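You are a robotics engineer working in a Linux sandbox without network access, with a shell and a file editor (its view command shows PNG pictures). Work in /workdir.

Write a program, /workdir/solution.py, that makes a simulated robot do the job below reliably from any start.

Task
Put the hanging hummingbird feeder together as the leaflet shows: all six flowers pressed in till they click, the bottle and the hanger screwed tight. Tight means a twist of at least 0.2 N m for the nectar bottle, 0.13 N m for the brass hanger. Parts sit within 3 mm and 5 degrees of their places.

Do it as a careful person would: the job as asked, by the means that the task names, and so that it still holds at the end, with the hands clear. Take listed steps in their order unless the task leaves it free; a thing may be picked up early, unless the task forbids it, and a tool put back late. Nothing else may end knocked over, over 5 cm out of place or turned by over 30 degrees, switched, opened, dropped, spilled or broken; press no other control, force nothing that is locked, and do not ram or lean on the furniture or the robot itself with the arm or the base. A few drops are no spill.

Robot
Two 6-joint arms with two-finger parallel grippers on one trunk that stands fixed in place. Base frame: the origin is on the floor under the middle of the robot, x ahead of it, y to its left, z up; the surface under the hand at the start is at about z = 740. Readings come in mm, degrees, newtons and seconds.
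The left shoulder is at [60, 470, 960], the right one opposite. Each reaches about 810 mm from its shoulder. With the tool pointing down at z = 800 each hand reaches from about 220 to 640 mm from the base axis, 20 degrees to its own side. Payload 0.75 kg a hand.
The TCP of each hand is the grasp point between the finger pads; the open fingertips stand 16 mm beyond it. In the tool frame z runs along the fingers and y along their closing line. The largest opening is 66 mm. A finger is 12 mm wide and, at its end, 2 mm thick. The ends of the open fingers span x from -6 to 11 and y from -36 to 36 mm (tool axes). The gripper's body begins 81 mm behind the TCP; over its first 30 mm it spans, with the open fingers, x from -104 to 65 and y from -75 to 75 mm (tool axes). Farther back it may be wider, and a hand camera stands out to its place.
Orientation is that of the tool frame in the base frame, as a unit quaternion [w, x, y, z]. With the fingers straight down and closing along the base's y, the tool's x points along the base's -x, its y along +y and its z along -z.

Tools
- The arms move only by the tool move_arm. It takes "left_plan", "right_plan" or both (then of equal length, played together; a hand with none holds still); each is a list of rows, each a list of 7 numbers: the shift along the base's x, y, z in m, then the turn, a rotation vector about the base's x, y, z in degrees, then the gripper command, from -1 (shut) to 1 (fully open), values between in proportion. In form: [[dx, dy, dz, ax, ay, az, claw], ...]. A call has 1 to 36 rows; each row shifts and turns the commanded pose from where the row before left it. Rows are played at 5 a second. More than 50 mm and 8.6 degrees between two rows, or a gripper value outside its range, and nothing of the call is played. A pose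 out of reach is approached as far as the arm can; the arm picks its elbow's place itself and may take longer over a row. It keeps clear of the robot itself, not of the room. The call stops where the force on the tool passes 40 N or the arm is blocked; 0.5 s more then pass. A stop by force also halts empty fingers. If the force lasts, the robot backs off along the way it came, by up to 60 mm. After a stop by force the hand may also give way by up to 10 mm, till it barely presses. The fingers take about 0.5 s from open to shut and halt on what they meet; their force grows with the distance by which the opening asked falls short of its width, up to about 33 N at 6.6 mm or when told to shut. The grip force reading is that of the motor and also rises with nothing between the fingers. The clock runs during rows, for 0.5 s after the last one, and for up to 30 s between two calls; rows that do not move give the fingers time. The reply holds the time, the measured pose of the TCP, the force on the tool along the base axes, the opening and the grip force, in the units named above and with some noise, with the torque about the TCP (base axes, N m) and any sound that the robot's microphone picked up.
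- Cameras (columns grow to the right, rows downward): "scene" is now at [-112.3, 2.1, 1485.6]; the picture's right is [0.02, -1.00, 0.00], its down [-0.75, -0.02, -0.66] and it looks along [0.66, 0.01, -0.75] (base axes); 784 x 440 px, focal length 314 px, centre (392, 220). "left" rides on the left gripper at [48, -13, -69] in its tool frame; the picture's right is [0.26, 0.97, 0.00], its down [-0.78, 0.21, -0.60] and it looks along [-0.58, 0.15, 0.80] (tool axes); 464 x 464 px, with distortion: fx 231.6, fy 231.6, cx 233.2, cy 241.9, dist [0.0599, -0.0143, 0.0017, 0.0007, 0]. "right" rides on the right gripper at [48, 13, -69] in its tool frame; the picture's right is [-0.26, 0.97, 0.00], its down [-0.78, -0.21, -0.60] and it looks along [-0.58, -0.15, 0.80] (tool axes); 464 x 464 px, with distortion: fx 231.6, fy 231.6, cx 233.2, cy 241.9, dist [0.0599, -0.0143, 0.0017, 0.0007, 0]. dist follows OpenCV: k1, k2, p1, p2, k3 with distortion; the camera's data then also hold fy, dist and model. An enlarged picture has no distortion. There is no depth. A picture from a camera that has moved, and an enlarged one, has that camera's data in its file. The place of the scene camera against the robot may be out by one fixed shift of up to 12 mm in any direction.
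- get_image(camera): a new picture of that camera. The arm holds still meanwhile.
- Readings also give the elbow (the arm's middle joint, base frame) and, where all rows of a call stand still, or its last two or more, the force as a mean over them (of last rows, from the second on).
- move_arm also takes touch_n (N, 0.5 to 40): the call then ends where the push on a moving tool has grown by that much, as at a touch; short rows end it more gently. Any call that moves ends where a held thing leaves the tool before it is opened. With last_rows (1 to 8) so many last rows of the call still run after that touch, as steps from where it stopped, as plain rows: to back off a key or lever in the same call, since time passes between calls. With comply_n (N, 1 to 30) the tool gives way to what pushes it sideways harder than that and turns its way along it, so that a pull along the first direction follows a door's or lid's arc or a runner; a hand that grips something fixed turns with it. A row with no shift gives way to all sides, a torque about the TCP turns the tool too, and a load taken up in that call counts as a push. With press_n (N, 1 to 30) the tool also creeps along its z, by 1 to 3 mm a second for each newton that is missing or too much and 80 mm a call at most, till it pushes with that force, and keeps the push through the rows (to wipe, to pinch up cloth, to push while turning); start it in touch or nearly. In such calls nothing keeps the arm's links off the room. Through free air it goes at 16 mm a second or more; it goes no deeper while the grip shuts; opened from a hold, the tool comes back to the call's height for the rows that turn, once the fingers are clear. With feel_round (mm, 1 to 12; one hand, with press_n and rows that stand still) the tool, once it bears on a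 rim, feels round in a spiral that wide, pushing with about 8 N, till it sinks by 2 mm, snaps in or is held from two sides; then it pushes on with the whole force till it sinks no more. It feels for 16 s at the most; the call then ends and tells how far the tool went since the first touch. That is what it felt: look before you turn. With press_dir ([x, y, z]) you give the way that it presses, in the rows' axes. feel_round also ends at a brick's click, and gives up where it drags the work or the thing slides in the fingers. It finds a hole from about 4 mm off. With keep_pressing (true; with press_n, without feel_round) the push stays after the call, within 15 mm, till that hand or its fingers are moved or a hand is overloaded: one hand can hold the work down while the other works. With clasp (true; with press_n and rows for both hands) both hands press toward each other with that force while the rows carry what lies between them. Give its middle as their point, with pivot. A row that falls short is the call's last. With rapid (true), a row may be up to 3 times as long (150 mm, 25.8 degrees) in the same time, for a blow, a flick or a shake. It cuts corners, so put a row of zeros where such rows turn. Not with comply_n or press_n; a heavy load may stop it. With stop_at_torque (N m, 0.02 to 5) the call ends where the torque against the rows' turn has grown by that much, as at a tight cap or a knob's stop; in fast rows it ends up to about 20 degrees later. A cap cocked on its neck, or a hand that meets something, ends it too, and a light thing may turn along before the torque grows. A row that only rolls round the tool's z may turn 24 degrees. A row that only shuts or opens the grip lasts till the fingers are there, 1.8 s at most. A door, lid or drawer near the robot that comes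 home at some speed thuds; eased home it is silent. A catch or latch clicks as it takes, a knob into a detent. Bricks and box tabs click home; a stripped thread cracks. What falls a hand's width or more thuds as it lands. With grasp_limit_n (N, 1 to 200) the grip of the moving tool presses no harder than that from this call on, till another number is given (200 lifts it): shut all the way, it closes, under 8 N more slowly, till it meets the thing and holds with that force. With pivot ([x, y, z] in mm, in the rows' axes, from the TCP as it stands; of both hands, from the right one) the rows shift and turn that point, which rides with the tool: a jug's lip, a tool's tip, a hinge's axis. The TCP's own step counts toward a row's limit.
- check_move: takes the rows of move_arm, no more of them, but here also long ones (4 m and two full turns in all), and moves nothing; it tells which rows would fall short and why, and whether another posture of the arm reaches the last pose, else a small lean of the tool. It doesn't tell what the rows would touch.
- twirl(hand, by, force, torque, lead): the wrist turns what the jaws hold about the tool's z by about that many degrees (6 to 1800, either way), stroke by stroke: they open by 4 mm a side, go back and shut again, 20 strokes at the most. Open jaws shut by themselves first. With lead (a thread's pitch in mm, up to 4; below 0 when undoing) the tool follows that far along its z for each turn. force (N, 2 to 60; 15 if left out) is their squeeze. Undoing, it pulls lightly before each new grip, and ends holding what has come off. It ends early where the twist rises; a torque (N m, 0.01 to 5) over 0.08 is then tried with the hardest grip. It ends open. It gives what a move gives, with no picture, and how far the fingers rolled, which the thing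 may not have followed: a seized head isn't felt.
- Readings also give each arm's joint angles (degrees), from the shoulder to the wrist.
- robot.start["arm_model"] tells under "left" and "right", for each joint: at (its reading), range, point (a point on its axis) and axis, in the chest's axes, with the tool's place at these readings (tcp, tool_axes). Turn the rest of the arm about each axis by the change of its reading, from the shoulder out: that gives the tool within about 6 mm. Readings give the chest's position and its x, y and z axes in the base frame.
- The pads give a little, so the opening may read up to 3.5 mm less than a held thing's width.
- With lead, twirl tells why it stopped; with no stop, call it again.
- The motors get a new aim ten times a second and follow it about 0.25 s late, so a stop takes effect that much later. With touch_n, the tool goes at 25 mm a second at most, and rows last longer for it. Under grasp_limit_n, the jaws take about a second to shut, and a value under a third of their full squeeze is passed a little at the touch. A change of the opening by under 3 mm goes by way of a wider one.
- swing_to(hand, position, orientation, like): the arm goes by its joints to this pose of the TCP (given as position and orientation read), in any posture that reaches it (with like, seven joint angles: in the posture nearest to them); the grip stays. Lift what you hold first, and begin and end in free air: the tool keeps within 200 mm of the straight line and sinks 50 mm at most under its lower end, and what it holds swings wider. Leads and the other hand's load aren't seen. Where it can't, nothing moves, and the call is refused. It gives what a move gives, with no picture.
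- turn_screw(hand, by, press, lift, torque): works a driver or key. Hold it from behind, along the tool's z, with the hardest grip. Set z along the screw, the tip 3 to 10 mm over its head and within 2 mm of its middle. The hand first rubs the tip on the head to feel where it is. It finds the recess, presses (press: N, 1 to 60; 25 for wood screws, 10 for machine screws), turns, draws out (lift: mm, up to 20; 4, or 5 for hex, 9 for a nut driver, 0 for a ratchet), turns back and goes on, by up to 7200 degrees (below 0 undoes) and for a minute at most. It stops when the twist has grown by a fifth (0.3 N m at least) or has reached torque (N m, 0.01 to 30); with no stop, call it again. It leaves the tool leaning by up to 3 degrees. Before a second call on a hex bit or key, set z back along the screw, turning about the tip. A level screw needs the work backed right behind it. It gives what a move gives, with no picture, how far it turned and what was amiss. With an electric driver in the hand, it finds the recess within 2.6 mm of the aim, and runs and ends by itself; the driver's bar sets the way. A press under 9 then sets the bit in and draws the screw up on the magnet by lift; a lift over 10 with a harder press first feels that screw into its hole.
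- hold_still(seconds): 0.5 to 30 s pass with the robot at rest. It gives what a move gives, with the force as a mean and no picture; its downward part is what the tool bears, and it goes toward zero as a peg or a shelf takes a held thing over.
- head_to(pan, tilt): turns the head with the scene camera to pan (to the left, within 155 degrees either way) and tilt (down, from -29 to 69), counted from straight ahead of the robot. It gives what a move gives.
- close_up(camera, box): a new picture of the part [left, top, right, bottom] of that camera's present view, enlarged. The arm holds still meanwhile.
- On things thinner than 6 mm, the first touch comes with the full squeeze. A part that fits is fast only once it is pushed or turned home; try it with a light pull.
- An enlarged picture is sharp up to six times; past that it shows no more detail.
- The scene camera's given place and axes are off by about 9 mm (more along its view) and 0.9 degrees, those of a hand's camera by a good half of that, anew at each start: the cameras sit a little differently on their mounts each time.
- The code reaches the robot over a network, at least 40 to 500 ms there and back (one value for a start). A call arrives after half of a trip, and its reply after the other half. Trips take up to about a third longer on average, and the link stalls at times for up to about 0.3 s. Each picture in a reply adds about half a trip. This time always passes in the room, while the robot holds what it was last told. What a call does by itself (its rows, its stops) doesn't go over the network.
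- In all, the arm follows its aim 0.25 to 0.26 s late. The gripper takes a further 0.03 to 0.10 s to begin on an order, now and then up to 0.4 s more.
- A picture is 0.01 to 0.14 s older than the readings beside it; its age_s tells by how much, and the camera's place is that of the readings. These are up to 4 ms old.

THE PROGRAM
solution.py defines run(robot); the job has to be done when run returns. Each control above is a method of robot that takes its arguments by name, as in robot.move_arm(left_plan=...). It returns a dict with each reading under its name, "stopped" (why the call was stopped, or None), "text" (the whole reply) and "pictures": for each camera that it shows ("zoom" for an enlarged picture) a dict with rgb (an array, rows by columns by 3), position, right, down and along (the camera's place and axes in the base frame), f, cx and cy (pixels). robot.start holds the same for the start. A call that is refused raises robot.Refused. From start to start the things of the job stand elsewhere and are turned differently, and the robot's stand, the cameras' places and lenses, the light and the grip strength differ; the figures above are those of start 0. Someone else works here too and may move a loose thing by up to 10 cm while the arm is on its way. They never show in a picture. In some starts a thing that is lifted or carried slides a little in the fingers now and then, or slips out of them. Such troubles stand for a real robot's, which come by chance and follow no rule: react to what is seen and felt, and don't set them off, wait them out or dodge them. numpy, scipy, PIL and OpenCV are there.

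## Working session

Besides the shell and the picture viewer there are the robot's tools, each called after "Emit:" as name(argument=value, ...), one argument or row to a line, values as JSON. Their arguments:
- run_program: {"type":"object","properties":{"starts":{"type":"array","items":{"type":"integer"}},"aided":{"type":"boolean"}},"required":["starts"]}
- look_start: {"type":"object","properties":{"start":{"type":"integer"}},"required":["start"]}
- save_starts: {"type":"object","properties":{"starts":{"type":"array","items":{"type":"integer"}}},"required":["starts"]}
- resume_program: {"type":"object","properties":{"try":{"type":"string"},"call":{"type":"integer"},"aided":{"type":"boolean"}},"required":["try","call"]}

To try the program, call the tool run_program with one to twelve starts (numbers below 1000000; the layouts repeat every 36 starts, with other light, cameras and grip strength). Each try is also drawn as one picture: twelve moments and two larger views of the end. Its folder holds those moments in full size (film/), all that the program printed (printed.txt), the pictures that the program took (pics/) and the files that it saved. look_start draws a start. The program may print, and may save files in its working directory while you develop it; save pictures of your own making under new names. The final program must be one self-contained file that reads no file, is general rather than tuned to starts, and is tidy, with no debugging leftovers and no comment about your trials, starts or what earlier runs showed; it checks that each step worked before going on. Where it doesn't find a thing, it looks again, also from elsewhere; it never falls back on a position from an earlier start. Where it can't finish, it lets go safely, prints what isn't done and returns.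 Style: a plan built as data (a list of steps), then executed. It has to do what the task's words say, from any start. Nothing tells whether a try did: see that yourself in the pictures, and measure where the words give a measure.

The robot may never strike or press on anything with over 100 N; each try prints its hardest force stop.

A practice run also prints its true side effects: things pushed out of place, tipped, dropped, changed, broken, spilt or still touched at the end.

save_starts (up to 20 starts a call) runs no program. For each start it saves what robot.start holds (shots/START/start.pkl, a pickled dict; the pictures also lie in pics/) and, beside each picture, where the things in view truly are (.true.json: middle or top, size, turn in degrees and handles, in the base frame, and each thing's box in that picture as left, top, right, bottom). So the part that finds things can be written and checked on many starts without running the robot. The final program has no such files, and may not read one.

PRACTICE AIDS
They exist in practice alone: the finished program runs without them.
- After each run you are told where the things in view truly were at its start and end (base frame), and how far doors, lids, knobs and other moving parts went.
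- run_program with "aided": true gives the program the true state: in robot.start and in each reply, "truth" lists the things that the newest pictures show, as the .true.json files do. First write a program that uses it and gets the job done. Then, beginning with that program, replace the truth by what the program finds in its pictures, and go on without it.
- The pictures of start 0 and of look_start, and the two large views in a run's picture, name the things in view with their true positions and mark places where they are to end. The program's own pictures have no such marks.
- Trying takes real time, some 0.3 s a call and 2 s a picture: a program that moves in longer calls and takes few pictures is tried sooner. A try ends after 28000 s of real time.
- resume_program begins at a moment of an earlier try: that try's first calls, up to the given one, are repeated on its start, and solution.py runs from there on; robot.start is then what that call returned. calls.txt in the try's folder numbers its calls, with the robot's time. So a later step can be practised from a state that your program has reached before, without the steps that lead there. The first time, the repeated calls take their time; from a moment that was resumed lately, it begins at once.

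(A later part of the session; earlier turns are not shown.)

```bash
cd /workdir && cat src/g_world.py
```

```text
# ----------------------------------------------------------------- the table

class Slab(NamedTuple):
    """A raised flat on the table: the pose of its top, its half sizes and its corner radius."""
    top: np.ndarray
    half: tuple
    rounding: float = 0.0

    def aside(self, points):
        beyond = abs(apply(inv(self.top), points)[..., :2]) - self.half
        return norm(np.maximum(beyond, 0), axis=-1) + np.minimum(beyond.max(-1), 0) - self.rounding

    def distance(self, points):
        gaps = np.stack([self.aside(points), points[..., 2] - self.top[2, 3]], -1)
        return norm(np.maximum(gaps, 0), axis=-1) + np.minimum(gaps.max(-1), 0)


BOARD = ((0, 0, 9), (130, 120))
BLOCKS = [((-58, -75, 21), (64, 41)), ((77, 62, 25), (31, 31))]
BARS = [((52, 0, 19), (7, 100)), ((-52, 0, 19), (7, 100))]
BLOCK_HOLES = np.array([(x, y, 21) for x in (-104, -58, -12) for y in (-97, -53)] + [(77, 62, 25)], float)
ROBOT_DECK = Slab(pose((0, 0, 835)), (195, 700))
CELL = 3.0
MAP = grid(*(np.arange(low, high, CELL) for low, high in WORKSPACE.T), [TABLE])[:, :, 0]


class World:
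    """What the cameras have shown of the table and the parts on it."""

    ZOOM = 4

    def __init__(self, robot):
        self.robot, self.belief = robot, Belief()
        self.arms = {hand: Arm(robot, hand, self.belief) for hand in HANDS}
        self.parts, self.slabs, self.holes, self.gains = [], [], [], {}
        self.room = np.zeros(MAP.shape[:2])
        self.belief.fade("scene", 0.0, variance(8.0, 0.7))

    # cameras

    def eye(self, view):
        """The true pose of the camera that has just taken this picture."""
        if view.camera == "scene":
            return nudged(view.reported, self.belief["scene"])
        arm = self.arms[view.camera]
        return arm.tool(view.q) @ arm.camera()

    def eye_blocks(self, view):
        return ["scene"] if view.camera == "scene" else [(view.camera, "mount"), *self.arms[view.camera].blocks()]

    def develop(self, picture, camera):
        """A view with its white balance taken from the wood, and the fingers masked."""
        view = View(picture, camera, self.gains.get(camera, 1.0))
        arm = self.arms.get(camera)
        if arm:
            arm.q = view.q = arm.kinematics.joints(view.reported @ inv(arm.mount))
            view.block_fingers(inv(arm.camera()), arm.opening)
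        if camera not in self.gains:
            rgb, shown = self.overhead(view, 0)
            rgb = rgb[shown & (rgb.max(2) > 70)]
            warmth = rgb[:, 0] / (rgb[:, 2] + 1)
            wood = rgb[(warmth > np.percentile(warmth, 45)) & (warmth < np.percentile(warmth, 80))]
            self.gains[camera] = WOOD / np.median(wood, axis=0)
            view.rgb *= np.float32(self.gains[camera])
        return view

    def hand_view(self, arm):
        return self.develop(self.robot.get_image(camera=arm.hand)["pictures"][arm.hand], arm.hand)

    def scene_view(self):
        """The whole table, pieced together from enlarged pictures."""
        whole = View(self.robot.get_image(camera="scene")["pictures"]["scene"], "scene")
        corners = np.r_[grid(*WORKSPACE.T, [TABLE]).reshape(-1, 3), [[*WORKSPACE[1] * (0.95, 0), TABLE + 170]]]
        pixels = whole.project(apply(inv(self.eye(whole)), corners))
        tile = whole.size // self.ZOOM
        counts = np.minimum(np.ceil(np.ptp(pixels, axis=0) / tile), self.ZOOM).astype(int)
        first = np.clip((pixels.min(0) + pixels.max(0) - counts * tile) // 2, 0, whole.size - counts * tile)
        tiles = [[self.robot.close_up(camera="scene", box=[*map(float, corner), *map(float, corner + tile)])
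                  ["pictures"]["zoom"] for corner in column]
                 for column in first + grid(*map(range, counts)) * tile]
        rgb = np.hstack([np.vstack([piece["rgb"] for piece in column]) for column in tiles])
        return self.develop(dict(tiles[0][0], rgb=rgb), "scene")

    def overhead(self, view, height):
        """The picture as seen from straight above, true at a height over the table."""
        points = apply(inv(self.eye(view)), MAP + UP * height)
        pixels = view.project(points)
        return view.sample(pixels), view.shows(pixels) & (points[..., 2] > 50)

    def find_fingers(self, arm, view):
        fit = view.find_fingers(inv(arm.camera()), arm.opening)
        return fit.support > 0.6 and self.belief.learn_fit(
            [(arm.hand, "mount")], lambda: inv(arm.camera()), fit, np.zeros(3), variance(0.25, 0.2))

    # boards and free room

    def find_boards(self, view):
        rgb, shown = self.overhead(view, BOARD[0][2])
        coloured = np.max([likeness(rgb, colour) for colour in (RED, GREEN, YELLOW)], axis=0) > 0
        grey = np.clip((rgb[..., 2] / (rgb.max(2) + 1) - 0.74) / 0.08, -1, 1) * (shown & ~coloured)
        grey = np.pad(np.where(rgb.max(2) < 60, 0, grey), 30).astype(np.float32)
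        patch = grid(*[np.arange(-64, 65) * CELL] * 2, [0])[:, :, 0]
        yaws, scores = np.arange(-90, 90, 1.5), []
        for yaw in yaws:
            aside = Slab(pose(axes=about_z(yaw)), BOARD[1]).aside(patch)
            template = np.select([aside < -15, aside < 0, aside < 12], [0.3, 1, -1], 0)
            scores.append(cv2.matchTemplate(grey, (template / abs(template).sum()).astype(np.float32), cv2.TM_CCORR))
        scores, self.slabs, self.holes = np.array(scores), [], []
        middles = MAP[34:-34, 34:-34]
        while scores.max() > 0.4:
            k, i, j = np.unravel_index(scores.argmax(), scores.shape)
            scores[:, norm(middles - middles[i, j], axis=2) < 220] = 0
            frames = [pose(middles[i, j], about_z(yaws[k] + quarter)) for quarter in range(0, 360, 90)]
            holes = [self.dark_holes(view, frame) for frame in frames]
            frame = frames[np.argmax(holes) if max(holes) > 2 else 0]
            holders = BLOCKS if max(holes) > 2 else BARS
            self.slabs += [Slab(frame @ pose(top), half) for top, half in [BOARD, *holders]]
            if holders is BLOCKS:
                self.holes += [Slab(frame @ pose((x, y, BOARD[0][2])), (0, 0), radius)
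                               for (x, y, _), radius in zip(BLOCK_HOLES, [8] * 6 + [17])]

    def dark_holes(self, view, board):
        """How many round dark spots lie where a board with this pose has its small holes."""
        near = grid(*[np.arange(-12, 13, 1.5)] * 2, [0]).reshape(-1, 3)
        rim = np.array([about_z(angle)[:, 0] * 7.5 for angle in range(0, 360, 45)])
        light = [view.sample(view.project(apply(inv(self.eye(view)) @ board, BLOCK_HOLES[:6, None] + near + offset)))
                 .min(2) for offset in [np.zeros(3), *rim]]
        return int(((np.min(light[1:], axis=0) - 1.6 * light[0]).max(1) > 10).sum())

    def find_room(self, view):
        """How far each place is from the table's edge and from things that are not parts or boards."""
        rgb, shown = self.overhead(view, 0)
        wood = np.max([likeness(rgb, colour) for colour in (RED, GREEN, YELLOW, WHITE, DARK)], axis=0) < 0
        pixels = view.project(apply(inv(self.eye(view)), MAP))
        known = (view.cast(self.things(view), pixels)[2] >= 0).reshape(wood.shape)
        for slab in self.slabs:
            known |= slab.aside(MAP) < 10
        foreign = ~(wood | ndimage.binary_dilation(known, iterations=4)) | ~shown
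        foreign = ndimage.binary_opening(np.pad(foreign, 3, constant_values=True), iterations=2)
        self.room = CELL * ndimage.distance_transform_edt(~foreign)[3:-3, 3:-3]

    def floor(self, points, margin=0.0):
        """The height of what a thing would stand on at these places."""
        slabs = self.slabs + [Slab(part.frame() @ pose(UP * 5), (0, 0), part.shape.radius)
                              for part in self.parts if part.fitted and part.name == "cover"]
        heights = [np.where(slab.aside(points) < margin, slab.top[2, 3], TABLE) for slab in slabs]
        floor = np.max([np.full(points.shape[:-1], TABLE), *heights], axis=0)
        for hole in self.holes:
            floor[hole.aside(points) < -margin] = hole.top[2, 3]
        return floor

    def lowered(self, shape, frame, along=UP):
        """The frame slid along a direction till the part rests."""
        for _ in range(3):
            hull = apply(frame, shape.hull)
            frame = shifted(frame, along / along[2] * (self.floor(hull) - hull[:, 2]).max())
        return frame

    def rest_doubt(self, shape, frame, aside):
        """The doubt about a part that was lowered; it is larger where it may lean on an edge."""
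        hull = apply(frame, shape.hull)
        feet = hull[hull[:, 2] < hull[:, 2].min() + 2]
        if np.ptp([self.floor(feet, -5), self.floor(feet, 5)]) > 1:
            return variance((aside, aside, 5), (5, 5, 30))
        if 10 < tilt_of(frame) < 170:
            return variance((aside, aside, 1), (6, 6, 30))
        return variance((aside, aside, 0.4), (0.4, 0.4, 30))

    # parts

    def things(self, view, but=None):
        eye = inv(self.eye(view))
        return [(part.shape, eye @ part.frame()) for part in self.parts if part is not but]

    def take_in(self, view, part, fit):
        middle = apply(fit.frame, part.shape.middle)
        error = 0.2 + 0.3 / view.scale(middle)
        ray = middle @ fit.frame[:3, :3] * error / part.shape.extent
        blur = variance(0.5 * error, np.degrees(error / part.shape.extent) * np.array([1, 1, 2]))
        blur[:3, :3] += np.outer(ray, ray)
        return self.belief.learn_fit(self.eye_blocks(view) + part.blocks(),
                                     lambda: inv(self.eye(view)) @ part.frame(), fit, part.shape.middle, blur)

    def best_fit(self, view, kind, guess, doubt, reach, others):
        """The best of the fits from as many turns about the axis as the doubt calls for."""
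        turns = [0.0]
        if kind.period and doubt[5, 5] > 10 ** 2:
            turns = np.arange(0, kind.period, kind.period / 4) - kind.period / 2
        return max((view.refine(kind.shape, guess @ pose(axes=about_z(angle)), doubt, reach, others)
                    for angle in turns), key=lambda fit: fit.support * fit.seen ** 0.3)

    def sight(self, view, part):
        """Correct the belief by the part's outline. True if seen, False if missed, None if out of view."""
        def predict():
            return inv(self.eye(view)) @ part.frame()

        guess, shape, others = predict(), part.shape, self.things(view, part)
        middle = apply(guess, shape.middle)
        if middle[2] < 25 or shape.extent * view.scale(middle) < 8 or len(view.outline(shape, guess, others)[0]) < 14:
            return None
        doubt = self.belief.doubt(self.eye_blocks(view) + part.blocks(),
                                  lambda: difference(guess, predict(), shape.middle))
        reach = 1.5 + 2.5 * np.sqrt(np.trace(doubt[:3, :3]))
        if part.kind.count > 1 and reach > 30:
            return None
        if reach > 5:
            guess, _ = view.match(shape, guess, reach, others)
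        reach = min(reach, 2 + shape.extent / 12)
        fit = self.best_fit(view, part.kind, guess, 2 * doubt + variance(0.5, 0.5), reach, others)
        return fit.support > 0.55 and fit.seen > 10 and self.take_in(view, part, fit)

    def observe(self, view):
        """Sight all parts, the large ones first."""
        return {part: self.sight(view, part) for part in sorted(self.parts, key=lambda part: -part.shape.extent)}

    def candidates(self, view, name, tilt, seed, reach, but=None):
        """(quality, name, pose at rest, fit) for a kind of part that lies at one tilt near a pixel."""
        kind, eye, others = KINDS[name], self.eye(view), self.things(view, but)
        ray, shape = eye[:3, :3] @ view.rays(seed)[0], kind.shape
        mark = UP * [profile[:, 1].mean() for colour, profile, _ in shape.bodies if colour == kind.colour][-1]
        matches = []
        for yaw in range(0, 360, 24) if tilt % 180 else np.arange(0, kind.period or 1, 30):
            axes = about_z(yaw) @ turn((tilt, 0, 0))
            frame = self.lowered(shape, pose(eye[:3, 3] + 100 * ray - axes @ mark, axes), ray)
            matches.append(view.match(shape, inv(eye) @ frame, reach, others))
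        for frame, score in sorted(matches, key=lambda match: -match[1])[:2 if tilt % 180 else 1]:
            if score > 0.3:
                frame = self.lowered(shape, eye @ frame, eye[:3, :3] @ apply(frame, shape.middle))
                own = np.kron(np.eye(2), frame[:3, :3])
                doubt = own.T @ (self.rest_doubt(shape, frame, 6.0) + variance(1.0, 0.7)) @ own
                fit = self.best_fit(view, kind, inv(eye) @ frame, doubt, 2 + shape.extent / 10, others)
                yield view.quality(shape, fit, others) * (1.0 if tilt == 0 else 0.87), name, frame, fit

    def explain(self, view, names, seed, reach):
        """Candidates for a patch: standing parts first, and lying ones unless it is plain already."""
        found = []
        for rank in range(4):
            for name in names:
                for tilt in KINDS[name].rests[rank:rank + 1]:
                    found += self.candidates(view, name, tilt, seed, reach)
            if max((quality for quality, *_ in found), default=0) > 0.68:
                break
        return found

    def missing(self):
        return [name for name, kind in KINDS.items() if sum(part.name == name for part in self.parts) < kind.count]

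    def patches(self, view, colour, within):
        """Middle (pixel), radius and area (mm) of each unexplained patch of a colour over the table."""
        eye = self.eye(view)
        mask = (likeness(cv2.blur(view.rgb, (3, 3)), colour) > 0.1) & (view.blocked == 0)
        explained = np.zeros_like(mask)
        if len(rows):
            explained[rows, columns] = view.cast(self.things(view), np.c_[columns, rows])[0] == colour
        mask &= ~ndimage.binary_dilation(explained, iterations=4)
        _, _, boxes, middles = cv2.connectedComponentsWithStats(mask.astype(np.uint8))
        for (_, _, *size, area), seed in zip(boxes[1:], middles[1:]):
            ray = eye[:3, :3] @ view.rays(seed)[0]
            if ray[2] < -0.15:
                places = [eye[:3, 3] + ray * (TABLE + height - eye[2, 3]) / ray[2] for height in (15, 120)]
                scale = view.scale(apply(inv(eye), places[0]))
                if any(within(place) for place in places[:2 if colour == RED else 1]) and area > 25:
                    yield seed, max(size) / 2 / scale, area / scale ** 2

    def detect(self, view, within=lambda place: ((place[:2] > WORKSPACE[0]) & (place[:2] < WORKSPACE[1])).all()):
        """Add the missing parts that this picture shows."""
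        for colour in (RED, GREEN, YELLOW):
            added = True
            while added and (names := [name for name in self.missing() if KINDS[name].colour == colour]):
                found, added = [], False
                for seed, radius, area in self.patches(view, colour, within):
                    likely = [name for name in names
                              if area > 6 * KINDS[name].shape.radius and radius < 4 * KINDS[name].shape.extent]
                    found += self.explain(view, likely, seed, radius + 4)
                for quality, name, frame, fit in sorted(found, key=lambda candidate: -candidate[0]):
                    if quality > 0.33 and name in self.missing():
                        added |= self.adopt(view, name, frame, fit)

    def adopt(self, view, name, rest, fit):
        """Make a part of a fit, unless it lies in one that is known."""
        shape, frame = KINDS[name].shape, self.eye(view) @ fit.frame
        spot = view.project(apply(fit.frame, shape.middle))
        for other in self.parts:
            apart = norm(view.project(apply(inv(self.eye(view)), other.middle())) - spot)
            if other.kind.colour == KINDS[name].colour and apart < 10 * view.scale(fit.frame[:3, 3]):
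                return False
            if np.mean(other.shape.distance(apply(inv(other.frame()) @ frame, shape.hull)) < -2) > 0.1:
                return False
        if tilt_of(rest) % 180 < 1 or tilt_of(rest) > 179:
            frame = pose(frame[:3, 3], swing(frame[:3, 2], rest[:3, 2]) @ frame[:3, :3])
        frame = self.lowered(shape, frame, apply(frame, shape.middle) - self.eye(view)[:3, 3])
        part = Part(name, self.belief, frame, self.rest_doubt(shape, frame, 40.0))
        if not self.take_in(view, part, fit):
            return False
        self.parts.append(part)
        return True
```

```bash
cd /workdir && cat src/h_plan.py src/i_skills.py
```

```text
# ------------------------------------------------------------------ planning

class Trouble(Exception):
    """A step did not go as it should; it may be tried again after a new look."""


@functools.cache
def gripper_points(opening):
    """Points on the skin of the hand in the tool frame, and the berth that each should be given."""
    fingers = [(x, side * (opening / 2 + y), 16 - back)
               for back in (0, 4, 8, 12, 17, 23, 30, 38, 47, 57, 68, 80) for side in (-1, 1)
               for x in np.linspace(max(-2.2 - 0.36 * back, -28), min(7.6 + 0.21 * back, 28), 4)
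               for y in np.linspace(0, min(2.3 + 0.42 * back, 36), 3)]
    camera = grid((36, 48, 60), np.linspace(-25, 25, 5), (-62, -75)).reshape(-1, 3)
    body = grid(np.linspace(-104, 65, 12), np.linspace(-75, 75, 11), (-81,)).reshape(-1, 3)
    rim = body[(abs(body[:, 1]) > 74) | (abs(body[:, 0] + 19.5) > 84)]
    points = np.r_[fingers, camera, body, rim - 30 * UP, rim - 70 * UP, rim * (0.5, 0.6, 1) - 140 * UP]
    return points, np.clip((-points[:, 2] - 20) / 10, 0, 5)


def grasp_frame(kind, spin, slant, side):
    """The tool in a part's frame, the fingers slanted against its axis."""
    radius, height = kind.grip
    height -= kind.sag * abs(np.sin(np.radians(slant)))
    bite = kind.bite + 3 * abs(np.sin(np.radians(slant)))
    return pose(axes=about_z(spin)) @ pose((0, side * radius, height), about_y(180 - slant)) @ pose(UP * bite - FINGERTIP)


class Grasp(NamedTuple):
    cost: float
    arm: Arm
    frame: np.ndarray
    spin: float
    slant: float
    side: int
    opening: float


class Goal(NamedTuple):
    """Where a part is to go: its pose there, the turns about its axis allowed, and the slant allowed."""
    frame: np.ndarray
    turns: tuple = tuple(range(0, 360, 15))
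    slant: float = 180.0
    onto: tuple = ()


class Planner:
    """Chooses grasps, places and paths that are in reach and clear of everything known."""

    TILTS = (0, 12, -12, 24, -24, 34, -34, 42, -42, 49, 60, 70, 80, 90)

    def __init__(self, world):
        self.world, self.site, self.fitter = world, None, None

    def obstacles(self, ignore=()):
        return [(part.shape, inv(part.frame())) for part in self.world.parts
                if part not in ignore and not isinstance(part.root(), Arm)]

    def gaps(self, points, berth, obstacles, slabs=True):
        """The least distance of these points from each thing nearby."""
        low = points[:, 2] < TABLE + 125
        gaps = [(points[:, 2] - berth).min() - TABLE] if slabs else []
        if slabs and low.any():
            gaps += [(slab.distance(points[low]) - berth[low]).min() for slab in [ROBOT_DECK, *self.world.slabs]]
        for shape, into in obstacles:
            local = apply(into, points)
            near = ((local - shape.middle) ** 2).sum(1) < (shape.extent + 30) ** 2
            if near.any():
                gaps.append((shape.distance(local[near]) - berth[near]).min())
        return np.array(gaps + [100.0])

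    def hand_gaps(self, tool, opening, obstacles):
        points, berth = gripper_points(round(opening))
        return self.gaps(apply(tool, points), berth, obstacles)

    def strain(self, arm, tool):
        """The cost of a posture; infinite out of reach."""
        slack = min(arm.slack(tool), arm.slack(shifted(tool, 25 * UP)) + 2)
        if slack < 2:
            return np.inf
        slant = angle_between(tool[:3, 2], -UP)
        return max(0.0, 16 - slack) + 0.3 * slant + 0.02 * abs(arm.kinematics.joints(tool)[5])

    def crowding(self, tool, opening, obstacles):
        """The cost of the things close to a pose of the hand; infinite if it would touch."""
        gaps = self.hand_gaps(tool, opening, obstacles)
        return np.inf if gaps.min() < 0.8 else 0.5 * (np.clip(7 - gaps, 0, 7) ** 2).sum()

    def grasps(self, part, arms):
        """The best few ways to take a part where it lies, for each arm and slant."""
        kind, frame, obstacles = part.kind, part.frame(), self.obstacles()
        up, tilt = frame[2, :3], tilt_of(frame)
        bottom, solid = apply(frame, part.shape.hull)[:, 2].min(), not kind.grip[0]
        if 15 < tilt < 165:
            spins = [(heading(-up), tilt), (heading(up), -tilt)]
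        else:
            spins = [(spin, 0 if tilt < 90 else 180) for spin in range(0, 360, 15)]
        grasps = []
        for arm, (lean, side) in itertools.product(arms, itertools.product(self.TILTS, (1, -1)[:1 + bool(kind.grip[0])])):
            options = []
            for spin, slope in spins:
                slant = wrap(slope + lean)
                grasp = grasp_frame(kind, spin, slant, side)
                lack = max(0.0, bottom + 2.5 - apply(frame @ grasp, FINGER_EDGE[:3] * (1, 0, 1))[:, 2].min()) * solid
                grasp = shifted(grasp, up * lack)
                options.append((self.strain(arm, frame @ grasp) + 2 * lack, spin, slant, grasp))
            best = {}
            for strain, spin, slant, grasp in sorted(options, key=lambda option: option[0]):
                for gap in (6.0, 3.5):
                    opening = min(WIDE_OPEN, kind.width + 2 * gap)
                    key = round(slant)
                    if strain + 6 - gap < (best[key].cost if key in best else np.inf):
                        cost = strain + 3 * (6 - gap) + self.crowding(frame @ grasp, opening, obstacles)
                        if cost < (best[key].cost if key in best else np.inf):
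                            best[key] = Grasp(cost, arm, grasp, spin, slant, side, opening)
            grasps += best.values()
        return sorted(grasps, key=lambda grasp: grasp.cost)

    def placing(self, part, arm, grasp, frames, limit=np.inf):
        """The cheapest of these poses of a held part, as (cost, pose); grasp is the tool in its frame."""
        obstacles, best = self.obstacles([part]), (limit, None)
        options = [(self.strain(arm, frame @ grasp), frame) for frame in frames]
        for strain, frame in sorted(options, key=lambda option: option[0]):
            if strain < best[0]:
                cost = strain + self.crowding(frame @ grasp, min(WIDE_OPEN, part.kind.width + 8), obstacles)
                best = (cost, frame) if cost < best[0] else best
        return best if best[1] is not None else (np.inf, None)

    def goal_frames(self, goal):
        return [goal.frame @ pose(UP * 4, about_z(angle)) for angle in goal.turns]

    def direct(self, part, grasps, goal):
        """The best grasp that serves both to pick the part and to bring it to its goal."""
        best = (np.inf, None)
        for grasp in grasps:
            if abs(grasp.slant) <= goal.slant and grasp.cost < best[0]:
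                cost = grasp.cost + self.placing(part, grasp.arm, grasp.frame, self.goal_frames(goal))[0]
                best = (cost, grasp) if cost < best[0] else best
        return best

    def free_spots(self, part, radius, ignore=()):
        """Level places with that much room, each with the room that is left over."""
        world, spots, room = self.world, MAP[::4, ::4].copy(), self.world.room[::4, ::4] - radius
        spots[..., 2] = world.floor(spots, 0)
        base = part.shape.radius + 8 if radius < 80 else radius
        level = (world.floor(spots, base) == world.floor(spots, -base)) & (spots[..., 2] < TABLE + 10)
        for slab in world.slabs:
            raised = slab.top[2, 3] > spots[..., 2] + 1
            room = np.minimum(room, np.where(raised, slab.aside(spots) - radius + 6, np.inf))
        for other in world.parts:
            if other is not part and other not in ignore:
                reach = other.shape.radius if tilt_of(other.frame()) < 15 else other.shape.extent
                room = np.minimum(room, norm(spots[..., :2] - other.middle()[:2], axis=2) - reach - radius)
        return spots[level & (room > 0)], room[level & (room > 0)]

    def relay(self, part, grasps):
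        """A grasp and a pose on the table from where the fitting hand can take the part upright."""
        spots, room = self.free_spots(part, part.shape.radius + 14)
        reach = norm(spots[:, :2] - self.fitter.kinematics.shoulder[:2], axis=1)
        costs = (np.clip(reach - 490, 0, None) * 0.3 + np.clip(reach - 560, 0, None) + np.clip(270 - reach, 0, None)
                 + 0.4 * np.clip(45 - room, 0, None) + 0.02 * norm(spots - part.middle(), axis=1))
        if self.site is not None:
            costs += 5 * np.clip(125 + part.shape.radius - norm(spots[:, :2] - self.site[:2], axis=1), 0, None)
        best, tilt = (np.inf, None, None), tilt_of(part.frame())
        leans = [(0, 0)] + [(lean, 2 * lean) for lean in (12, 24) if lean <= part.kind.rights] + [(90, 150)] * (tilt > 150)
        for grasp in grasps[:14]:
            span = norm(spots[:, :2] - grasp.arm.kinematics.shoulder[:2], axis=1)
            for lean, extra in leans:
                lean *= np.sign(grasp.slant)
                slope = abs(grasp.slant - lean)
                if slope > (50 if part.shape.height < 100 else 90):
                    continue
                within = np.flatnonzero(span < 585 + 200 * np.sin(np.radians(slope)))
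                for index in within[np.argsort(costs[within])][:48:4]:
                    cost = grasp.cost + extra + costs[index]
                    if cost + 0.3 * slope < best[0]:
                        frames = [self.world.lowered(part.shape, pose(
                            spots[index], about_z(yaw) @ about_y(lean) @ about_z(-grasp.spin))) for yaw in range(0, 360, 20)]
                        more, frame = self.placing(part, grasp.arm, grasp.frame, frames, best[0] - cost)
                        best = (cost + more, grasp, frame) if cost + more < best[0] else best
        return best

    def choose_site(self, basin):
        """The place for the feeder, with room for the ring, and the hand that will fit the parts."""
        small = [part for part in self.world.parts if part.shape.radius < 30]
        spots, room = self.free_spots(basin, 100, small)
        spots, room = np.r_[[basin.frame()[:3, 3]], spots], np.r_[20, room]
        costs = 0.3 * np.clip(30 - room, 0, None) + 0.03 * norm(spots - spots[0], axis=1) + 25 * (np.arange(len(spots)) > 0)
        for part in small:
            costs += 60 * (norm(spots[:, :2] - part.middle()[:2], axis=1) < 98 + part.shape.radius)
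        options = []
        for arm in self.world.arms.values():
            reach = norm(spots[:, :2] - arm.kinematics.shoulder[:2], axis=1)
            total = costs + np.clip(reach - 490, 0, None) * 0.6 + np.clip(reach - 535, 0, None) * 5
            total += np.clip(260 - reach, 0, None)
            options.append((total.min(), arm, spots[total.argmin()]))
        _, self.fitter, self.site = min(options, key=lambda option: option[0])

    def route(self, arm, goal, lift, berth=18.0):
        """Joint readings for a way up, across and down to a pose, no higher than need be."""
        start, obstacles = arm.tool(), self.obstacles()
        cargo = [apply(inv(start) @ part.frame(), part.shape.hull) for part in self.world.parts if part.root() is arm]
        rises = sorted(itertools.product(range(0, 281, 35), repeat=2), key=sum)
        best = (-np.inf, None)
        for first, last in rises:
            ends = [shifted(start, UP * (lift[0] + first)), shifted(goal, UP * (lift[1] + last))]
            if max(end[2, 3] for end in ends) > 1130 and best[1] is not None:
                continue
            up, down = arm.line(start, ends[0], 25), arm.line(ends[1], goal, 25)
            over = np.clip(arm.joints(ends[1]), *arm.kinematics.LIMITS.T)
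            across, least = arm.arc(up[-1], over), np.inf
            for q in across[:-1]:
                tool = arm.tool(q)
                gaps = [self.hand_gaps(tool, arm.opening, obstacles)]
                gaps += [self.gaps(apply(tool, hull), np.zeros(len(hull)), obstacles) for hull in cargo]
                least = min(least, np.concatenate(gaps).min())
                if least <= best[0]:
                    break
            if least > best[0]:
                best = (least, up + across + (down if lift[1] + last else []))
            if least > berth:
                break
        return best[1]


# -------------------------------------------------------------------- skills

class Worker:
    """Looking, picking and putting down, each with its check."""

    STANDOFF = 75.0

    def __init__(self, robot):
        self.robot, self.world = robot, World(robot)
        self.planner, self.arms = Planner(self.world), list(self.world.arms.values())

    def named(self, name, fitted=None):
        return [part for part in self.world.parts if part.name == name and fitted in (None, part.fitted)]

    # moving and looking

    def travel(self, arm, goal, lift=(0, 0)):
        if arm.follow(self.planner.route(arm, goal, lift), settle=1):
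            raise Trouble(f"the {arm.hand} arm was stopped on its way: {arm.reply['stopped']}")

    def park(self, arm):
        goal = pose((270, np.sign(arm.kinematics.shoulder[1]) * 540, 1090), pointing_down(0))
        if norm(arm.tool()[:3, 3] - goal[:3, 3]) > 60:
            self.travel(arm, goal)

    def make_way(self, arm):
        for other in self.arms:
            if other is not arm:
                self.park(other)

    def look(self, arm):
        view = self.world.hand_view(arm)
        if arm.opening > 30 and not any(part.carrier is arm for part in self.world.parts):
            self.world.find_fingers(arm, view)
        return self.world.observe(view)

    def survey(self):
        for arm in self.arms:
            self.park(arm)
        self.robot.head_to(pan=0, tilt=52)
        view = self.world.scene_view()
        self.world.find_boards(view)
        self.world.detect(view)
        for arm in self.arms:
            self.calibrate(arm)
        self.world.find_boards(view)
        self.world.find_room(view)

    def calibrate(self, arm):
        """Look at the large parts from a few postures, which shows how far the readings are off."""
        shoulder = arm.kinematics.shoulder * (1, 1, 0)
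        offsets = [part.middle() * (1, 1, 0) - shoulder for part in self.world.parts if part.shape.extent > 50]
        offsets = sorted(offsets, key=norm)[:2]
        self.make_way(arm)
        for offset, roll, height in zip(offsets[::-1] * 2, (45, 0, -45), (1060, 1020, 1000)):
            spot = shoulder + unit(offset) * np.clip(norm(offset) - 30, 280, 500) + UP * height
            self.travel(arm, pose(spot, pointing_down(heading(offset) + roll)))
            self.look(arm)

    # picking and putting down

    def approach(self, arm, goal, point=FINGERTIP, **options):
        if arm.reach(goal, point, **options):
            raise Trouble(f"the {arm.hand} hand met something: {arm.reply['stopped']}")

    def pick(self, part, grasp):
        arm = grasp.arm

        def tool(back):
            return part.frame() @ grasp.frame @ pose(-UP * back)

        self.make_way(arm)
        arm.claw = WIDE_OPEN
        self.travel(arm, tool(self.STANDOFF))
        part.loosen(variance((1.5, 1.5, 0.2), (0.2, 0.2, 2)))
        if not self.look(arm)[part]:
            raise Trouble(f"the {part.name} is not where it was")
        self.approach(arm, tool(part.kind.bite + 22), tolerance=2.5)
        self.look(arm)
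        arm.grip(grasp.opening)
        self.approach(arm, tool(part.kind.bite + 8), tolerance=1.5)
        self.approach(arm, tool(0), tolerance=1.3)
        arm.grip(0)
        if not -6 < arm.opening - part.kind.width < 4:
            raise Trouble(f"the fingers missed the {part.name}")
        local = inv(arm.tool()) @ part.frame()
        pinch = apply(local, about_z(grasp.spin) @ (0, grasp.side * part.kind.grip[0], part.kind.grip[1]))
        doubt = swivel(variance((1.5, 0.7, 1.5), (2.5, 4, 6)), apply(local, part.shape.middle) - pinch)
        part.put(arm.tool() @ shifted(local, (0, -pinch[1], 0)), doubt, arm)
        self.travel_up(arm, 40)
        self.look(arm)

    def travel_up(self, arm, height):
        if arm.follow(arm.line(arm.tool(), shifted(arm.tool(), UP * height), 12), settle=1):
            raise Trouble(f"the {arm.hand} hand could not rise: {arm.reply['stopped']}")

    def bring(self, part, target, height, **options):
        """Hold a part at a height over its target pose."""
        goal = shifted(target, UP * height) @ inv(part.local())
        self.approach(part.carrier, goal, part.local()[:3, 3], **options)

    def release(self, part, carrier=None):
        arm = part.carrier
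        part.put(part.frame(), variance(1.5, (2, 2, 4)), carrier)
        arm.grip(part.kind.width + 9)
        arm.follow(arm.line(arm.tool(), arm.tool() @ pose(-UP * (part.kind.bite + 30)), 10), settle=1)

    def set_down(self, part, frame):
        arm = part.carrier
        self.travel(arm, shifted(frame, UP * 30) @ inv(part.local()))
        self.look(arm)
        frame = self.world.lowered(part.shape, frame)
        self.bring(part, frame, 8, tolerance=4)
        arm.follow(arm.line(arm.tool(), shifted(arm.tool(), -UP * (part.frame()[2, 3] - frame[2, 3] + 2)), 3), settle=2)
        self.release(part)
        rest = self.world.lowered(part.shape, pose(part.frame()[:3, 3], swing(part.frame()[:3, 2], UP) @ part.frame()[:3, :3]))
        part.put(rest, self.world.rest_doubt(part.shape, rest, 3.0))
        if not self.look(arm)[part]:
            raise Trouble(f"the {part.name} did not stay where it was put")

    def fetch(self, part, goal):
        """Take a part so that it can go to its goal, setting it down on the way if need be."""
        for _ in range(4):
            grasps = self.planner.grasps(part, self.arms)
            cost, grasp = self.planner.direct(part, grasps, goal)
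            if grasp:
                return self.pick(part, grasp)
            cost, grasp, frame = self.planner.relay(part, grasps)
            if not grasp:
                break
            self.pick(part, grasp)
            self.set_down(part, frame)
        raise Trouble(f"the {part.name} is out of reach")

    def hover(self, part, base, seat, entry, turns):
        """Bring a held part just over the place where it goes in; seat is its pose in the base's frame."""
        arm = part.carrier
        frames = [base.frame() @ seat @ pose(UP * 4, about_z(angle)) for angle in turns]
        _, best = self.planner.placing(part, arm, inv(part.local()), frames)
        if best is None:
            raise Trouble(f"the {part.name} cannot be brought to its place as it is held")
        best = best @ pose(-4 * UP)
        seat = inv(base.frame()) @ best
        rise = entry - seat[2, 3]
        self.travel(arm, shifted(best, UP * (rise + 30)) @ inv(part.local()))
        part.loosen(variance(1.0, 2.0))
        for height, tolerance in ((12, 1.5), (5, 0.7)):
            self.look(arm)
            self.bring(part, base.frame() @ seat, rise + height, tolerance=tolerance)
        self.look(arm)
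        return seat
```

```bash
cd /workdir && cat exp/trace.py; cat exp/x7.py; cat dv.py; cat mk.py ed.py show.sh; cat t6.py; nproc; free -g
```

```text
import pickle, time, sys, traceback, os, json
class Rec:
    def __init__(s,robot):
        s.robot=robot; s.start=robot.start; s.Refused=robot.Refused; s.log=[('start',{},dict(robot.start))]; s.truth=[]; s.base=0
    def __getattr__(s,n):
        if n.startswith('__'): raise AttributeError(n)
        def f(**k):
            r=getattr(s.robot,n)(**k); s.log.append((n,k,dict(r)))
            t=r.get('truth')
            if t: s.truth=t['things'] if isinstance(t,dict) else t
            return r
        return f
    def __getstate__(s): return {}
    def __setstate__(s,d): pass
OUT=open('trace.txt','w')
def say(*a): print(*a,file=OUT,flush=True)
def r1(a,n=1): return str(np.round(a,n).tolist()).replace(', ',',')
def truth_miss(R,p):
    T=[t for t in R.truth if p.name in t['name'].split()]
    if not T: return ''
    t=min(T,key=lambda t:norm(p.middle()-t['centre']))
    return f"{r1(p.middle()-t['centre'])} tilt {tilt_of(p.frame()):.1f}/{t['tilt']}"
SHOTS=[]
def overlay_(v,items):
    im=np.clip(v.rgb,0,255).astype(np.uint8)[:,:,::-1].copy()
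    for sh,fr in items:
        if apply(fr,sh.middle)[2]<20: continue
        P,n,s=v.outline(sh,fr,[i for i in items if i[1] is not fr])
        for u in v.project(apply(fr,P)): cv2.circle(im,tuple(np.round(u*16).astype(int)),10,(255,0,0),-1,cv2.LINE_AA,4)
    return im
def ncall(R): return R.base+len(R.log)-1
def install(R):
    obs=World.observe
    def observe(W,view,*a,**k):
        r=obs(W,view,*a,**k); n=ncall(R)
        say(f'  look#{n} {view.camera[0]}',' '.join((p.name[:3].upper() if x else p.name[:3])+('*' if isinstance(p.carrier,Arm) else '') for p,x in r.items() if x is not None))
        near=[p for p,x in r.items() if x is not None and (view.camera=='scene' or norm(p.middle()-W.arms[view.camera].tool()[:3,3])<p.shape.extent+75)]
        if R.truth and near: say('      ',' | '.join(f'{p.name[:3]} {truth_miss(R,p)}' for p in near[:4]))
        im=overlay_(view,W.things(view)); cv2.putText(im,str(n),(4,18),0,.6,(255,255,255),2); cv2.imwrite(f'look{n:04d}.jpg',im)
        return r
    World.observe=observe
    read=Arm.read
    def rd(a,reply):
        read(a,reply)
        if len(R.log)>1:
            n,k,_=R.log[-1]; o={x:y for x,y in k.items() if not x.endswith('_plan') and x not in('press_dir','hand')}
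            ex=extra(R)
            say(f"    #{ncall(R)} {n[:5]} {a.hand[0]} rows {len(k.get(a.hand+'_plan',[]))} {o or ''} tcp {r1(a.tool()[:3,3])} F {r1(a.force,0)} open {a.opening} {ex or ''}")
    Arm.read=rd
    for cls in Worker.__subclasses__()+[Worker]:
      for name,f in list(vars(cls).items()):
        if callable(f) and not name.startswith('_') and name not in('named','look','approach','travel','bring','make_way','travel_up','park'):
            def wrapf(f,name):
                def g(self,*a,**k):
                    say(f'{name}',*[x.name if isinstance(x,(Part,)) else f'{x.arm.hand} spin {x.spin:.0f} slant {x.slant:.0f} cost {x.cost:.0f}' if isinstance(x,Grasp) else x.hand if isinstance(x,Arm) else '' for x in a],f'@{ncall(R)} cpu {time.process_time():.0f}')
                    try: return f(self,*a,**k)
                    except Trouble as e:
                        if not hasattr(e,'said'): say('TROUBLE',e); e.said=1
                        raise
                return g
            if not isinstance(vars(cls)[name],(staticmethod,classmethod)): setattr(cls,name,wrapf(f,name))
class Pk(pickle.Pickler):
    def persistent_id(s,o):
        if isinstance(o,Rec): return 'robot'
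        for n,k in KINDS.items():
            if o is k: return 'kind:'+n
            if o is k.shape: return 'shape:'+n
        if isinstance(o,type) and o.__name__ in globals() and globals()[o.__name__] is o and o.__module__==Arm.__module__: return 'class:'+o.__name__
def checkpoint(R,obj,tag=''):
    with open(f'state{ncall(R)}.pkl','wb') as f: Pk(f).dump(obj)
    say('CHECKPOINT',ncall(R),tag)
def restore(R,path):
    class U(pickle.Unpickler):
        def persistent_load(s,i):
            if i=='robot': return R
            a,b=i.split(':'); return KINDS[b] if a=='kind' else KINDS[b].shape if a=='shape' else globals()[b]
    R.base=int(path.split('state')[-1][:-4]); return U(open(path,'rb')).load()
def finish(R): pickle.dump(dict(log=R.log),open('log.pkl','wb'))

def tr(R,*names):
    return ' | '.join(f"{t['name'].split()[-1][:3]} {r1(t['centre'],0)} y{t['yaw']:.0f} t{t['tilt']}" for t in R.truth if any(n in t['name'].split() for n in names))
def extra(R): return ' '.join(l for l in R.log[-1][2]['text'].split('\n') if not l.startswith(('left_','right_','left j','right j','chest','head','time','truth','stops so'))).replace('; the commanded pose is now the measured one','').replace('the left tool went since the first touch','went').replace(' (left hand)','')[:300]
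def roll(a,deg,n,**o):
    ax=a.kinematics.tool(a.q)[:3,2]; return a.send([np.r_[0,0,0,ax*deg/n]]*n+[np.zeros(6)]*o.pop('still',0),**o)
def run(robot):
    R=Rec(robot); install(R); w=restore(R,'/workdir/runs/017_start5/state94.pkl'); R.base=98; a=w.arms[0]; a.read(robot.start); a.claw=66
    def rel(p,base,seat): say('rel',r1(difference(base.frame()@seat,p.frame())),'|',truth_miss(R,p))
    def st(*n):
        y={t['name'].split()[-1]:t for t in R.truth}; say('q6',r1(a.q[5]),'T',a.reply['left_ft_torque'],[v for k,v in a.reply.items() if 'mean' in k and 'left' in k],tr(R,*n))
    try:
        basin=w.named('basin')[0]; p=w.named('bottle')[0]
        basin.put(pose((428,396,740),about_z(-113)@basin.frame()[:3,:3]),variance((1.5,1.5,.3),(.2,.2,3))); p.put(basin.frame()@pose(UP*37.3),variance(.3,.3),basin); p.fitted=True
        roll(a,-60-a.q[5],28,still=2); w.look(a); st('bottle','basin')
        a.grip(0); a.press(14,6); st('bottle','basin')
        for k in range(12): roll(a,6,2,still=2); st('bottle','basin')
        a.press(1,5); a.grip(66); st('bottle','basin'); w.travel_up(a,60); w.look(a); st('bottle','basin'); checkpoint(R,w)
        for name,entry,z in (('moat',162,125.9),('hanger',162,152)):
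            m=w.named(name)[0]; w.planner.site=basin.frame()[:3,3]
            w.fetch(m,Goal(p.frame()@pose(UP*z),slant=1)); a=m.carrier
            seat=w.hover(m,p,pose(UP*z),entry,range(0,360,15)); rel(m,p,seat); checkpoint(R,w,name)
            a.press(3,12); rel(m,p,seat); say(tr(R,name,'bottle'))
            if name=='hanger' or (inv(p.frame())@m.frame())[2,3]>158: a.press(5,36,feel_round=3); rel(m,p,seat); say(tr(R,name,'bottle'))
            if name=='moat':
                a.press(3,12); rel(m,p,seat); w.release(m,p); m.put(p.frame()@seat,variance(.5,1),p); m.fitted=True; w.look(a)
        checkpoint(R,w)
        for k in range(4): a.read(R.twirl(hand='left',by=360,lead=2,force=15)); st('hanger','bottle','basin')
    except Exception: say(traceback.format_exc())
    finish(R)
import mk,pickle,glob,os,sys
from montage import montage
open('/workdir/tmp/lib_all.py','w').write(mk.source())
sys.path.insert(0,'/workdir/tmp')
from lib_all import *
np.set_printoptions(precision=2,suppress=True,linewidth=200)
def load(run,name='log.pkl'): return pickle.load(open(sorted(glob.glob(f'/workdir/runs/{run}*/{name}'))[0],'rb'))
def overlay(v,items,crop=None,size=464):
    im=np.clip(v.rgb,0,255).astype(np.uint8)[:,:,::-1].copy(); o=np.zeros(2); k=1
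    if crop is not None:
        uv=v.project(apply(crop[1],crop[0].hull)); c=(uv.min(0)+uv.max(0))/2; r=max((uv.max(0)-uv.min(0)).max()*.65,10); o=c-r; k=size/(2*r)
        im=cv2.warpAffine(im,np.array([[k,0,-o[0]*k],[0,k,-o[1]*k]]),(size,size),flags=cv2.INTER_CUBIC)
    for sh,fr in items:
        P,n,s=v.outline(sh,fr)
        for u in (v.project(apply(fr,P))-o)*k: cv2.circle(im,tuple(np.round(u*16).astype(int)),14,(255,0,0),-1,cv2.LINE_AA,4)
    return im
def log_of(run,s): return pickle.load(open(f'/workdir/runs/{run}_start{s}/log.pkl','rb'))['log']
def mosaic009(s):
    Z=[r['pictures']['zoom'] for n,k,r in log_of('009',s) if n=='close_up']
    return dict(Z[0],rgb=np.hstack([np.vstack([Z[2*i]['rgb'],Z[2*i+1]['rgb']]) for i in range(3)]))
import glob,sys
def source(upto='z'): return ''.join(open(f).read() for f in sorted(glob.glob('/workdir/src/*.py')) if f.split('/')[-1][0]<=upto)
if __name__=='__main__':
    s=source()
    for f in sys.argv[1:]: s+='\n\n'+open(f).read()
    open('/workdir/solution.py','w').write(s)
def sub(f,*pairs):
    f='/workdir/src/'+f; s=open(f).read()
    for a,b in zip(pairs[::2],pairs[1::2]):
        assert s.count(a)==1,(f,a,s.count(a)); s=s.replace(a,b)
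    open(f,'w').write(s)
def cut(f,a,b,new):
    f='/workdir/src/'+f; s=open(f).read(); i=s.index(a); j=s.index(b,i+1) if b else len(s)
    open(f,'w').write(s[:i]+new+s[j:])
#!/bin/bash
# show.sh RUN [from-pattern]: trace without plain moves
sed -n "/${2:-.}/,\$p" /workdir/runs/$1/trace.txt | cut -c1-${3:-300} | grep -v 'move_ [lr] rows [0-9]*  tcp.*open [0-9.]* $'
from t4 import *
import json
def truth_world(s):
    r=pickle.load(open(f'shots/{s}/start.pkl','rb')); T={}
    for c in('scene','left','right'):
        for t in json.load(open(f'shots/{s}/pics/000_{c}.true.json'))['things']: T[t['name'],tuple(t['centre'])]=t
    class R: start=r
    W=World(R); W.room[:]=np.minimum(MAP[...,0]-225,720-MAP[...,0])
    for t in T.values():
        n=[k for k in KINDS if k in t['name'].split()]
        if n:
            ax=about_z(t['yaw'])@turn((t['tilt'],0,0)); W.parts.append(Part(n[0],W.belief,pose(t['centre']-ax@KINDS[n[0]].shape.middle,ax),variance(1,1)))
            if t['tilt']>15: W.parts[-1].anchored=W.lowered(KINDS[n[0]].shape,W.parts[-1].anchored)
        if 'right feeder' in t['name']: f=pose((*t['centre'][:2],740),about_z(t['yaw']+90)); W.slabs+=[Slab(f@pose(a),h) for a,h in [BOARD,*BLOCKS]]
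    ring=[p for p in W.parts if p.name=='ring'][0]; f=pose((*ring.middle()[:2],740),ring.frame()[:3,:3]@about_z(90)); W.slabs+=[Slab(f@pose(a),h) for a,h in [BOARD,*BARS]]
    for p in W.parts:
        if tilt_of(p.frame())>15: p.anchored=W.lowered(p.shape,p.anchored)
    return W
if __name__=='__main__':
  for s in map(int,sys.argv[1:]):
    W=truth_world(s); P=Planner(W); t0=time.time(); basin=[p for p in W.parts if p.name=='basin'][0]; P.choose_site(basin); o=[]
    print(s,basin.middle()[:2].round(),'->',P.site.round(),P.fitter.hand,W.missing(),end=' ')
    for p in W.parts:
        z,sl=dict(basin=(0,50),ring=(8.5,25),cover=(28.5,25),flower=(150,25),bottle=(35,1),moat=(161,35),hanger=(187,1))[p.name]
        G=P.grasps(p,W.arms.values()); c,g=P.direct(p,G,Goal(pose(P.site+UP*z),slant=sl))
        if g: o.append(f'{p.name[:3]}:{g.arm.hand[0]}{g.slant:.0f}({c:.0f})')
        else:
            c,g,f=P.relay(p,G); o.append(f'{p.name[:3]}:'+(f'{g.arm.hand[0].upper()}{g.slant:.0f}({c:.0f})>{norm(f[:2,3]-P.fitter.kinematics.shoulder[:2]):.0f}/{tilt_of(f):.0f}' if g else f'NONE{len(G)}'))
    print(*o,f'{time.time()-t0:.0f}s')
2
               total        used        free      shared  buff/cache   available
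Mem:               3           0           3           0           0           3
Swap:              0           0           0
```

View /workdir/start0/pics/000_scene.png

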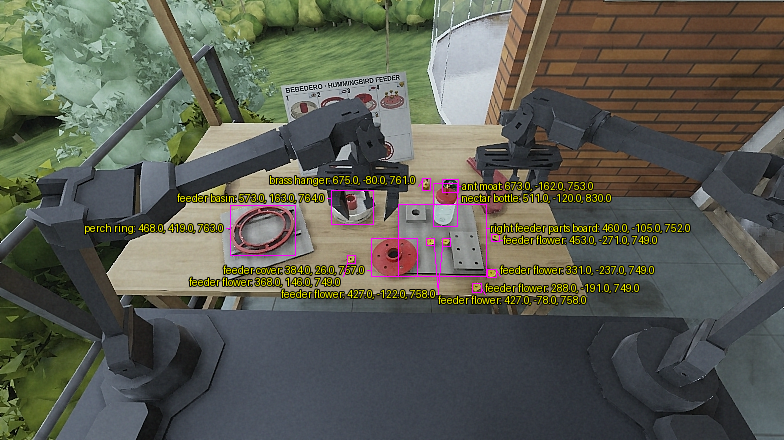

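```bash
cd /workdir && cat t4.py; ls runs runs/019_start5 | head -80; cat shots/0/pics/000_scene.true.json | head -c 2500
```

```text
from dv import *
import time,lib_all
class Fake:
    def __init__(s,L): s.start=L[0][2]
def truth(L):
    T={}
    for n,k,r in L:
        for t in r.get('truth',[]) if not isinstance(r.get('truth'),dict) else r['truth']['things']: T[t['name'],tuple(t['centre'])]=t
    return list(T.values())
def errs(W,T):
    o=[]
    for p in W.parts:
        t=min((t for t in T if p.name in t['name']),key=lambda t:norm(p.middle()-t['centre']))
        o.append(f"{p.name[:3]} {np.round(p.middle()-t['centre']).astype(int).tolist()} {tilt_of(p.frame()):.0f}/{t['tilt']}".replace(', ',','))
    return ' | '.join(o)
if __name__=='__main__':
  ims=[]
  for s in map(int,sys.argv[1:]):
    L=log_of('009',s); T=truth(L); W=World(Fake(L)); t0=time.time()
    Q=[]; ad=W.adopt
    def adopt(view,name,rest,fit):
        r=ad(view,name,rest,fit)
        if r: Q.append(f'{name[:3]} {fit.support:.2f}*{view.match(KINDS[name].shape,fit.frame,0,W.things(view,W.parts[-1]))[1]:.2f}')
        return r
    W.adopt=adopt
    v=W.develop(mosaic009(s),'scene'); W.find_boards(v); t1=time.time(); W.detect(v)
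    print(s,W.gains['scene'],[(np.round(b.top[:3,3]).tolist(),round(heading(b.top[:3,0]))) for b in W.slabs[::3]],len(W.slabs),'t',round(t1-t0,1),round(time.time()-t1,1),W.missing()); print(*Q)
    ims.append(cv2.resize(overlay(v,W.things(v))[100:750,300:1900],None,fx=.6,fy=.6,interpolation=cv2.INTER_AREA))
    t0=time.time()
    for n,k,r in L:
        if n=='move_arm':
            for a in W.arms.values(): a.read(r)
        if n=='get_image' and k['camera']!='scene':
            a=W.arms[k['camera']]; u=W.develop(r['pictures'][a.hand],a.hand); f=W.find_fingers(a,u)
            print(a.hand[0],int(f),''.join({True:p.name[0].upper(),False:p.name[0],None:'.'}[None if x is None else bool(x)] for p,x in W.observe(u).items()),end='  ')
    print('\n',errs(W,T),round(time.time()-t0,1)); print([W.belief[b].round(1).tolist() for b in('scene',('left','joints'),('right','joints'))])
  montage(ims,2,'tmp/m.png')
runs:
002_start0
003_start12
004_start16
004_start52
005_start16
005_start52
006_start17
007_start1
008_start12
009_start0
009_start1
009_start11
009_start12
009_start3
009_start5
009_start7
009_start8
010_start11
010_start8
011_start5
012_start5
013_start2
013_start5
014_start5
015_start5
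016_start5
017_start5
018_start5
019_start5

runs/019_start5:
calls.txt
film
film.png
log.pkl
look0100.jpg
look0118.jpg
look0120.jpg
look0122.jpg
look0128.jpg
look0130.jpg
look0132.jpg
look0134.jpg
look0139.jpg
look0141.jpg
look0143.jpg
look0149.jpg
look0151.jpg
look0156.jpg
look0158.jpg
look0160.jpg
look0166.jpg
look0168.jpg
look0170.jpg
look0172.jpg
pics
printed.txt
solution.py
state118.pkl
state134.pkl
state172.pkl
state174.pkl
trace.txt
{"time_s": 0.0, "things": [{"name": "feeder basin", "centre": [573.0, 163.0, 764.0], "size": [134.0, 134.0, 48.0], "yaw": 83.0, "tilt": 0, "foot_top_z": [740.0, 788.0], "box": [331, 190, 373, 224]}, {"name": "perch ring", "centre": [468.0, 419.0, 763.0], "size": [184.0, 184.0, 9.0], "yaw": -66.0, "tilt": 0, "foot_top_z": [759.0, 768.0], "box": [230, 205, 295, 255]}, {"name": "feeder cover", "centre": [384.0, 26.0, 757.0], "size": [126.0, 126.0, 18.0], "yaw": 88.0, "tilt": 7, "foot_top_z": [740.0, 774.0], "box": [371, 238, 417, 276]}, {"name": "ant moat", "centre": [673.0, -162.0, 753.0], "size": [52.0, 52.0, 26.0], "yaw": 109.0, "tilt": 0, "foot_top_z": [740.0, 766.0], "box": [442, 179, 458, 192]}, {"name": "feeder flower", "centre": [368.0, 146.0, 749.0], "size": [23.0, 22.0, 18.0], "yaw": 33.0, "tilt": 0, "foot_top_z": [740.0, 758.0], "box": [347, 255, 355, 263]}, {"name": "feeder flower", "centre": [331.0, -237.0, 749.0], "size": [23.0, 22.0, 18.0], "yaw": -9.0, "tilt": 0, "foot_top_z": [740.0, 758.0], "box": [487, 269, 496, 277]}, {"name": "feeder flower", "centre": [427.0, -122.0, 758.0], "size": [23.0, 22.0, 18.0], "yaw": -4.0, "tilt": 0, "foot_top_z": [749.0, 767.0], "box": [442, 238, 450, 246]}, {"name": "feeder flower", "centre": [288.0, -191.0, 749.0], "size": [23.0, 22.0, 18.0], "yaw": -166.0, "tilt": 0, "foot_top_z": [740.0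, 758.0], "box": [472, 283, 481, 292]}, {"name": "feeder flower", "centre": [427.0, -78.0, 758.0], "size": [23.0, 22.0, 18.0], "yaw": 158.0, "tilt": 0, "foot_top_z": [749.0, 767.0], "box": [426, 238, 434, 245]}, {"name": "feeder flower", "centre": [453.0, -271.0, 749.0], "size": [23.0, 22.0, 18.0], "yaw": -78.0, "tilt": 0, "foot_top_z": [740.0, 758.0], "box": [491, 234, 499, 241]}, {"name": "nectar bottle", "centre": [511.0, -120.0, 830.0], "size": [58.0, 58.0, 162.0], "yaw": -3.0, "tilt": 0, "foot_top_z": [749.0, 911.0], "box": [433, 183, 457, 226]}, {"name": "brass hanger", "centre": [675.0, -80.0, 761.0], "size": [26.0, 26.0, 41.0], "yaw": -23.0, "tilt": 0, "foot_top_z": [740.0, 781.0], "box": [422, 178, 430, 190]}, {"name": "right feeder parts board", "centre": [460.0, -105.0, 752.0], "size": [240.0, 260.0, 25.0], "yaw": -90.0, "tilt": 0, "foot_top_z": [740.0, 765.0], "box": [398, 204, 486, 276]}]}
```

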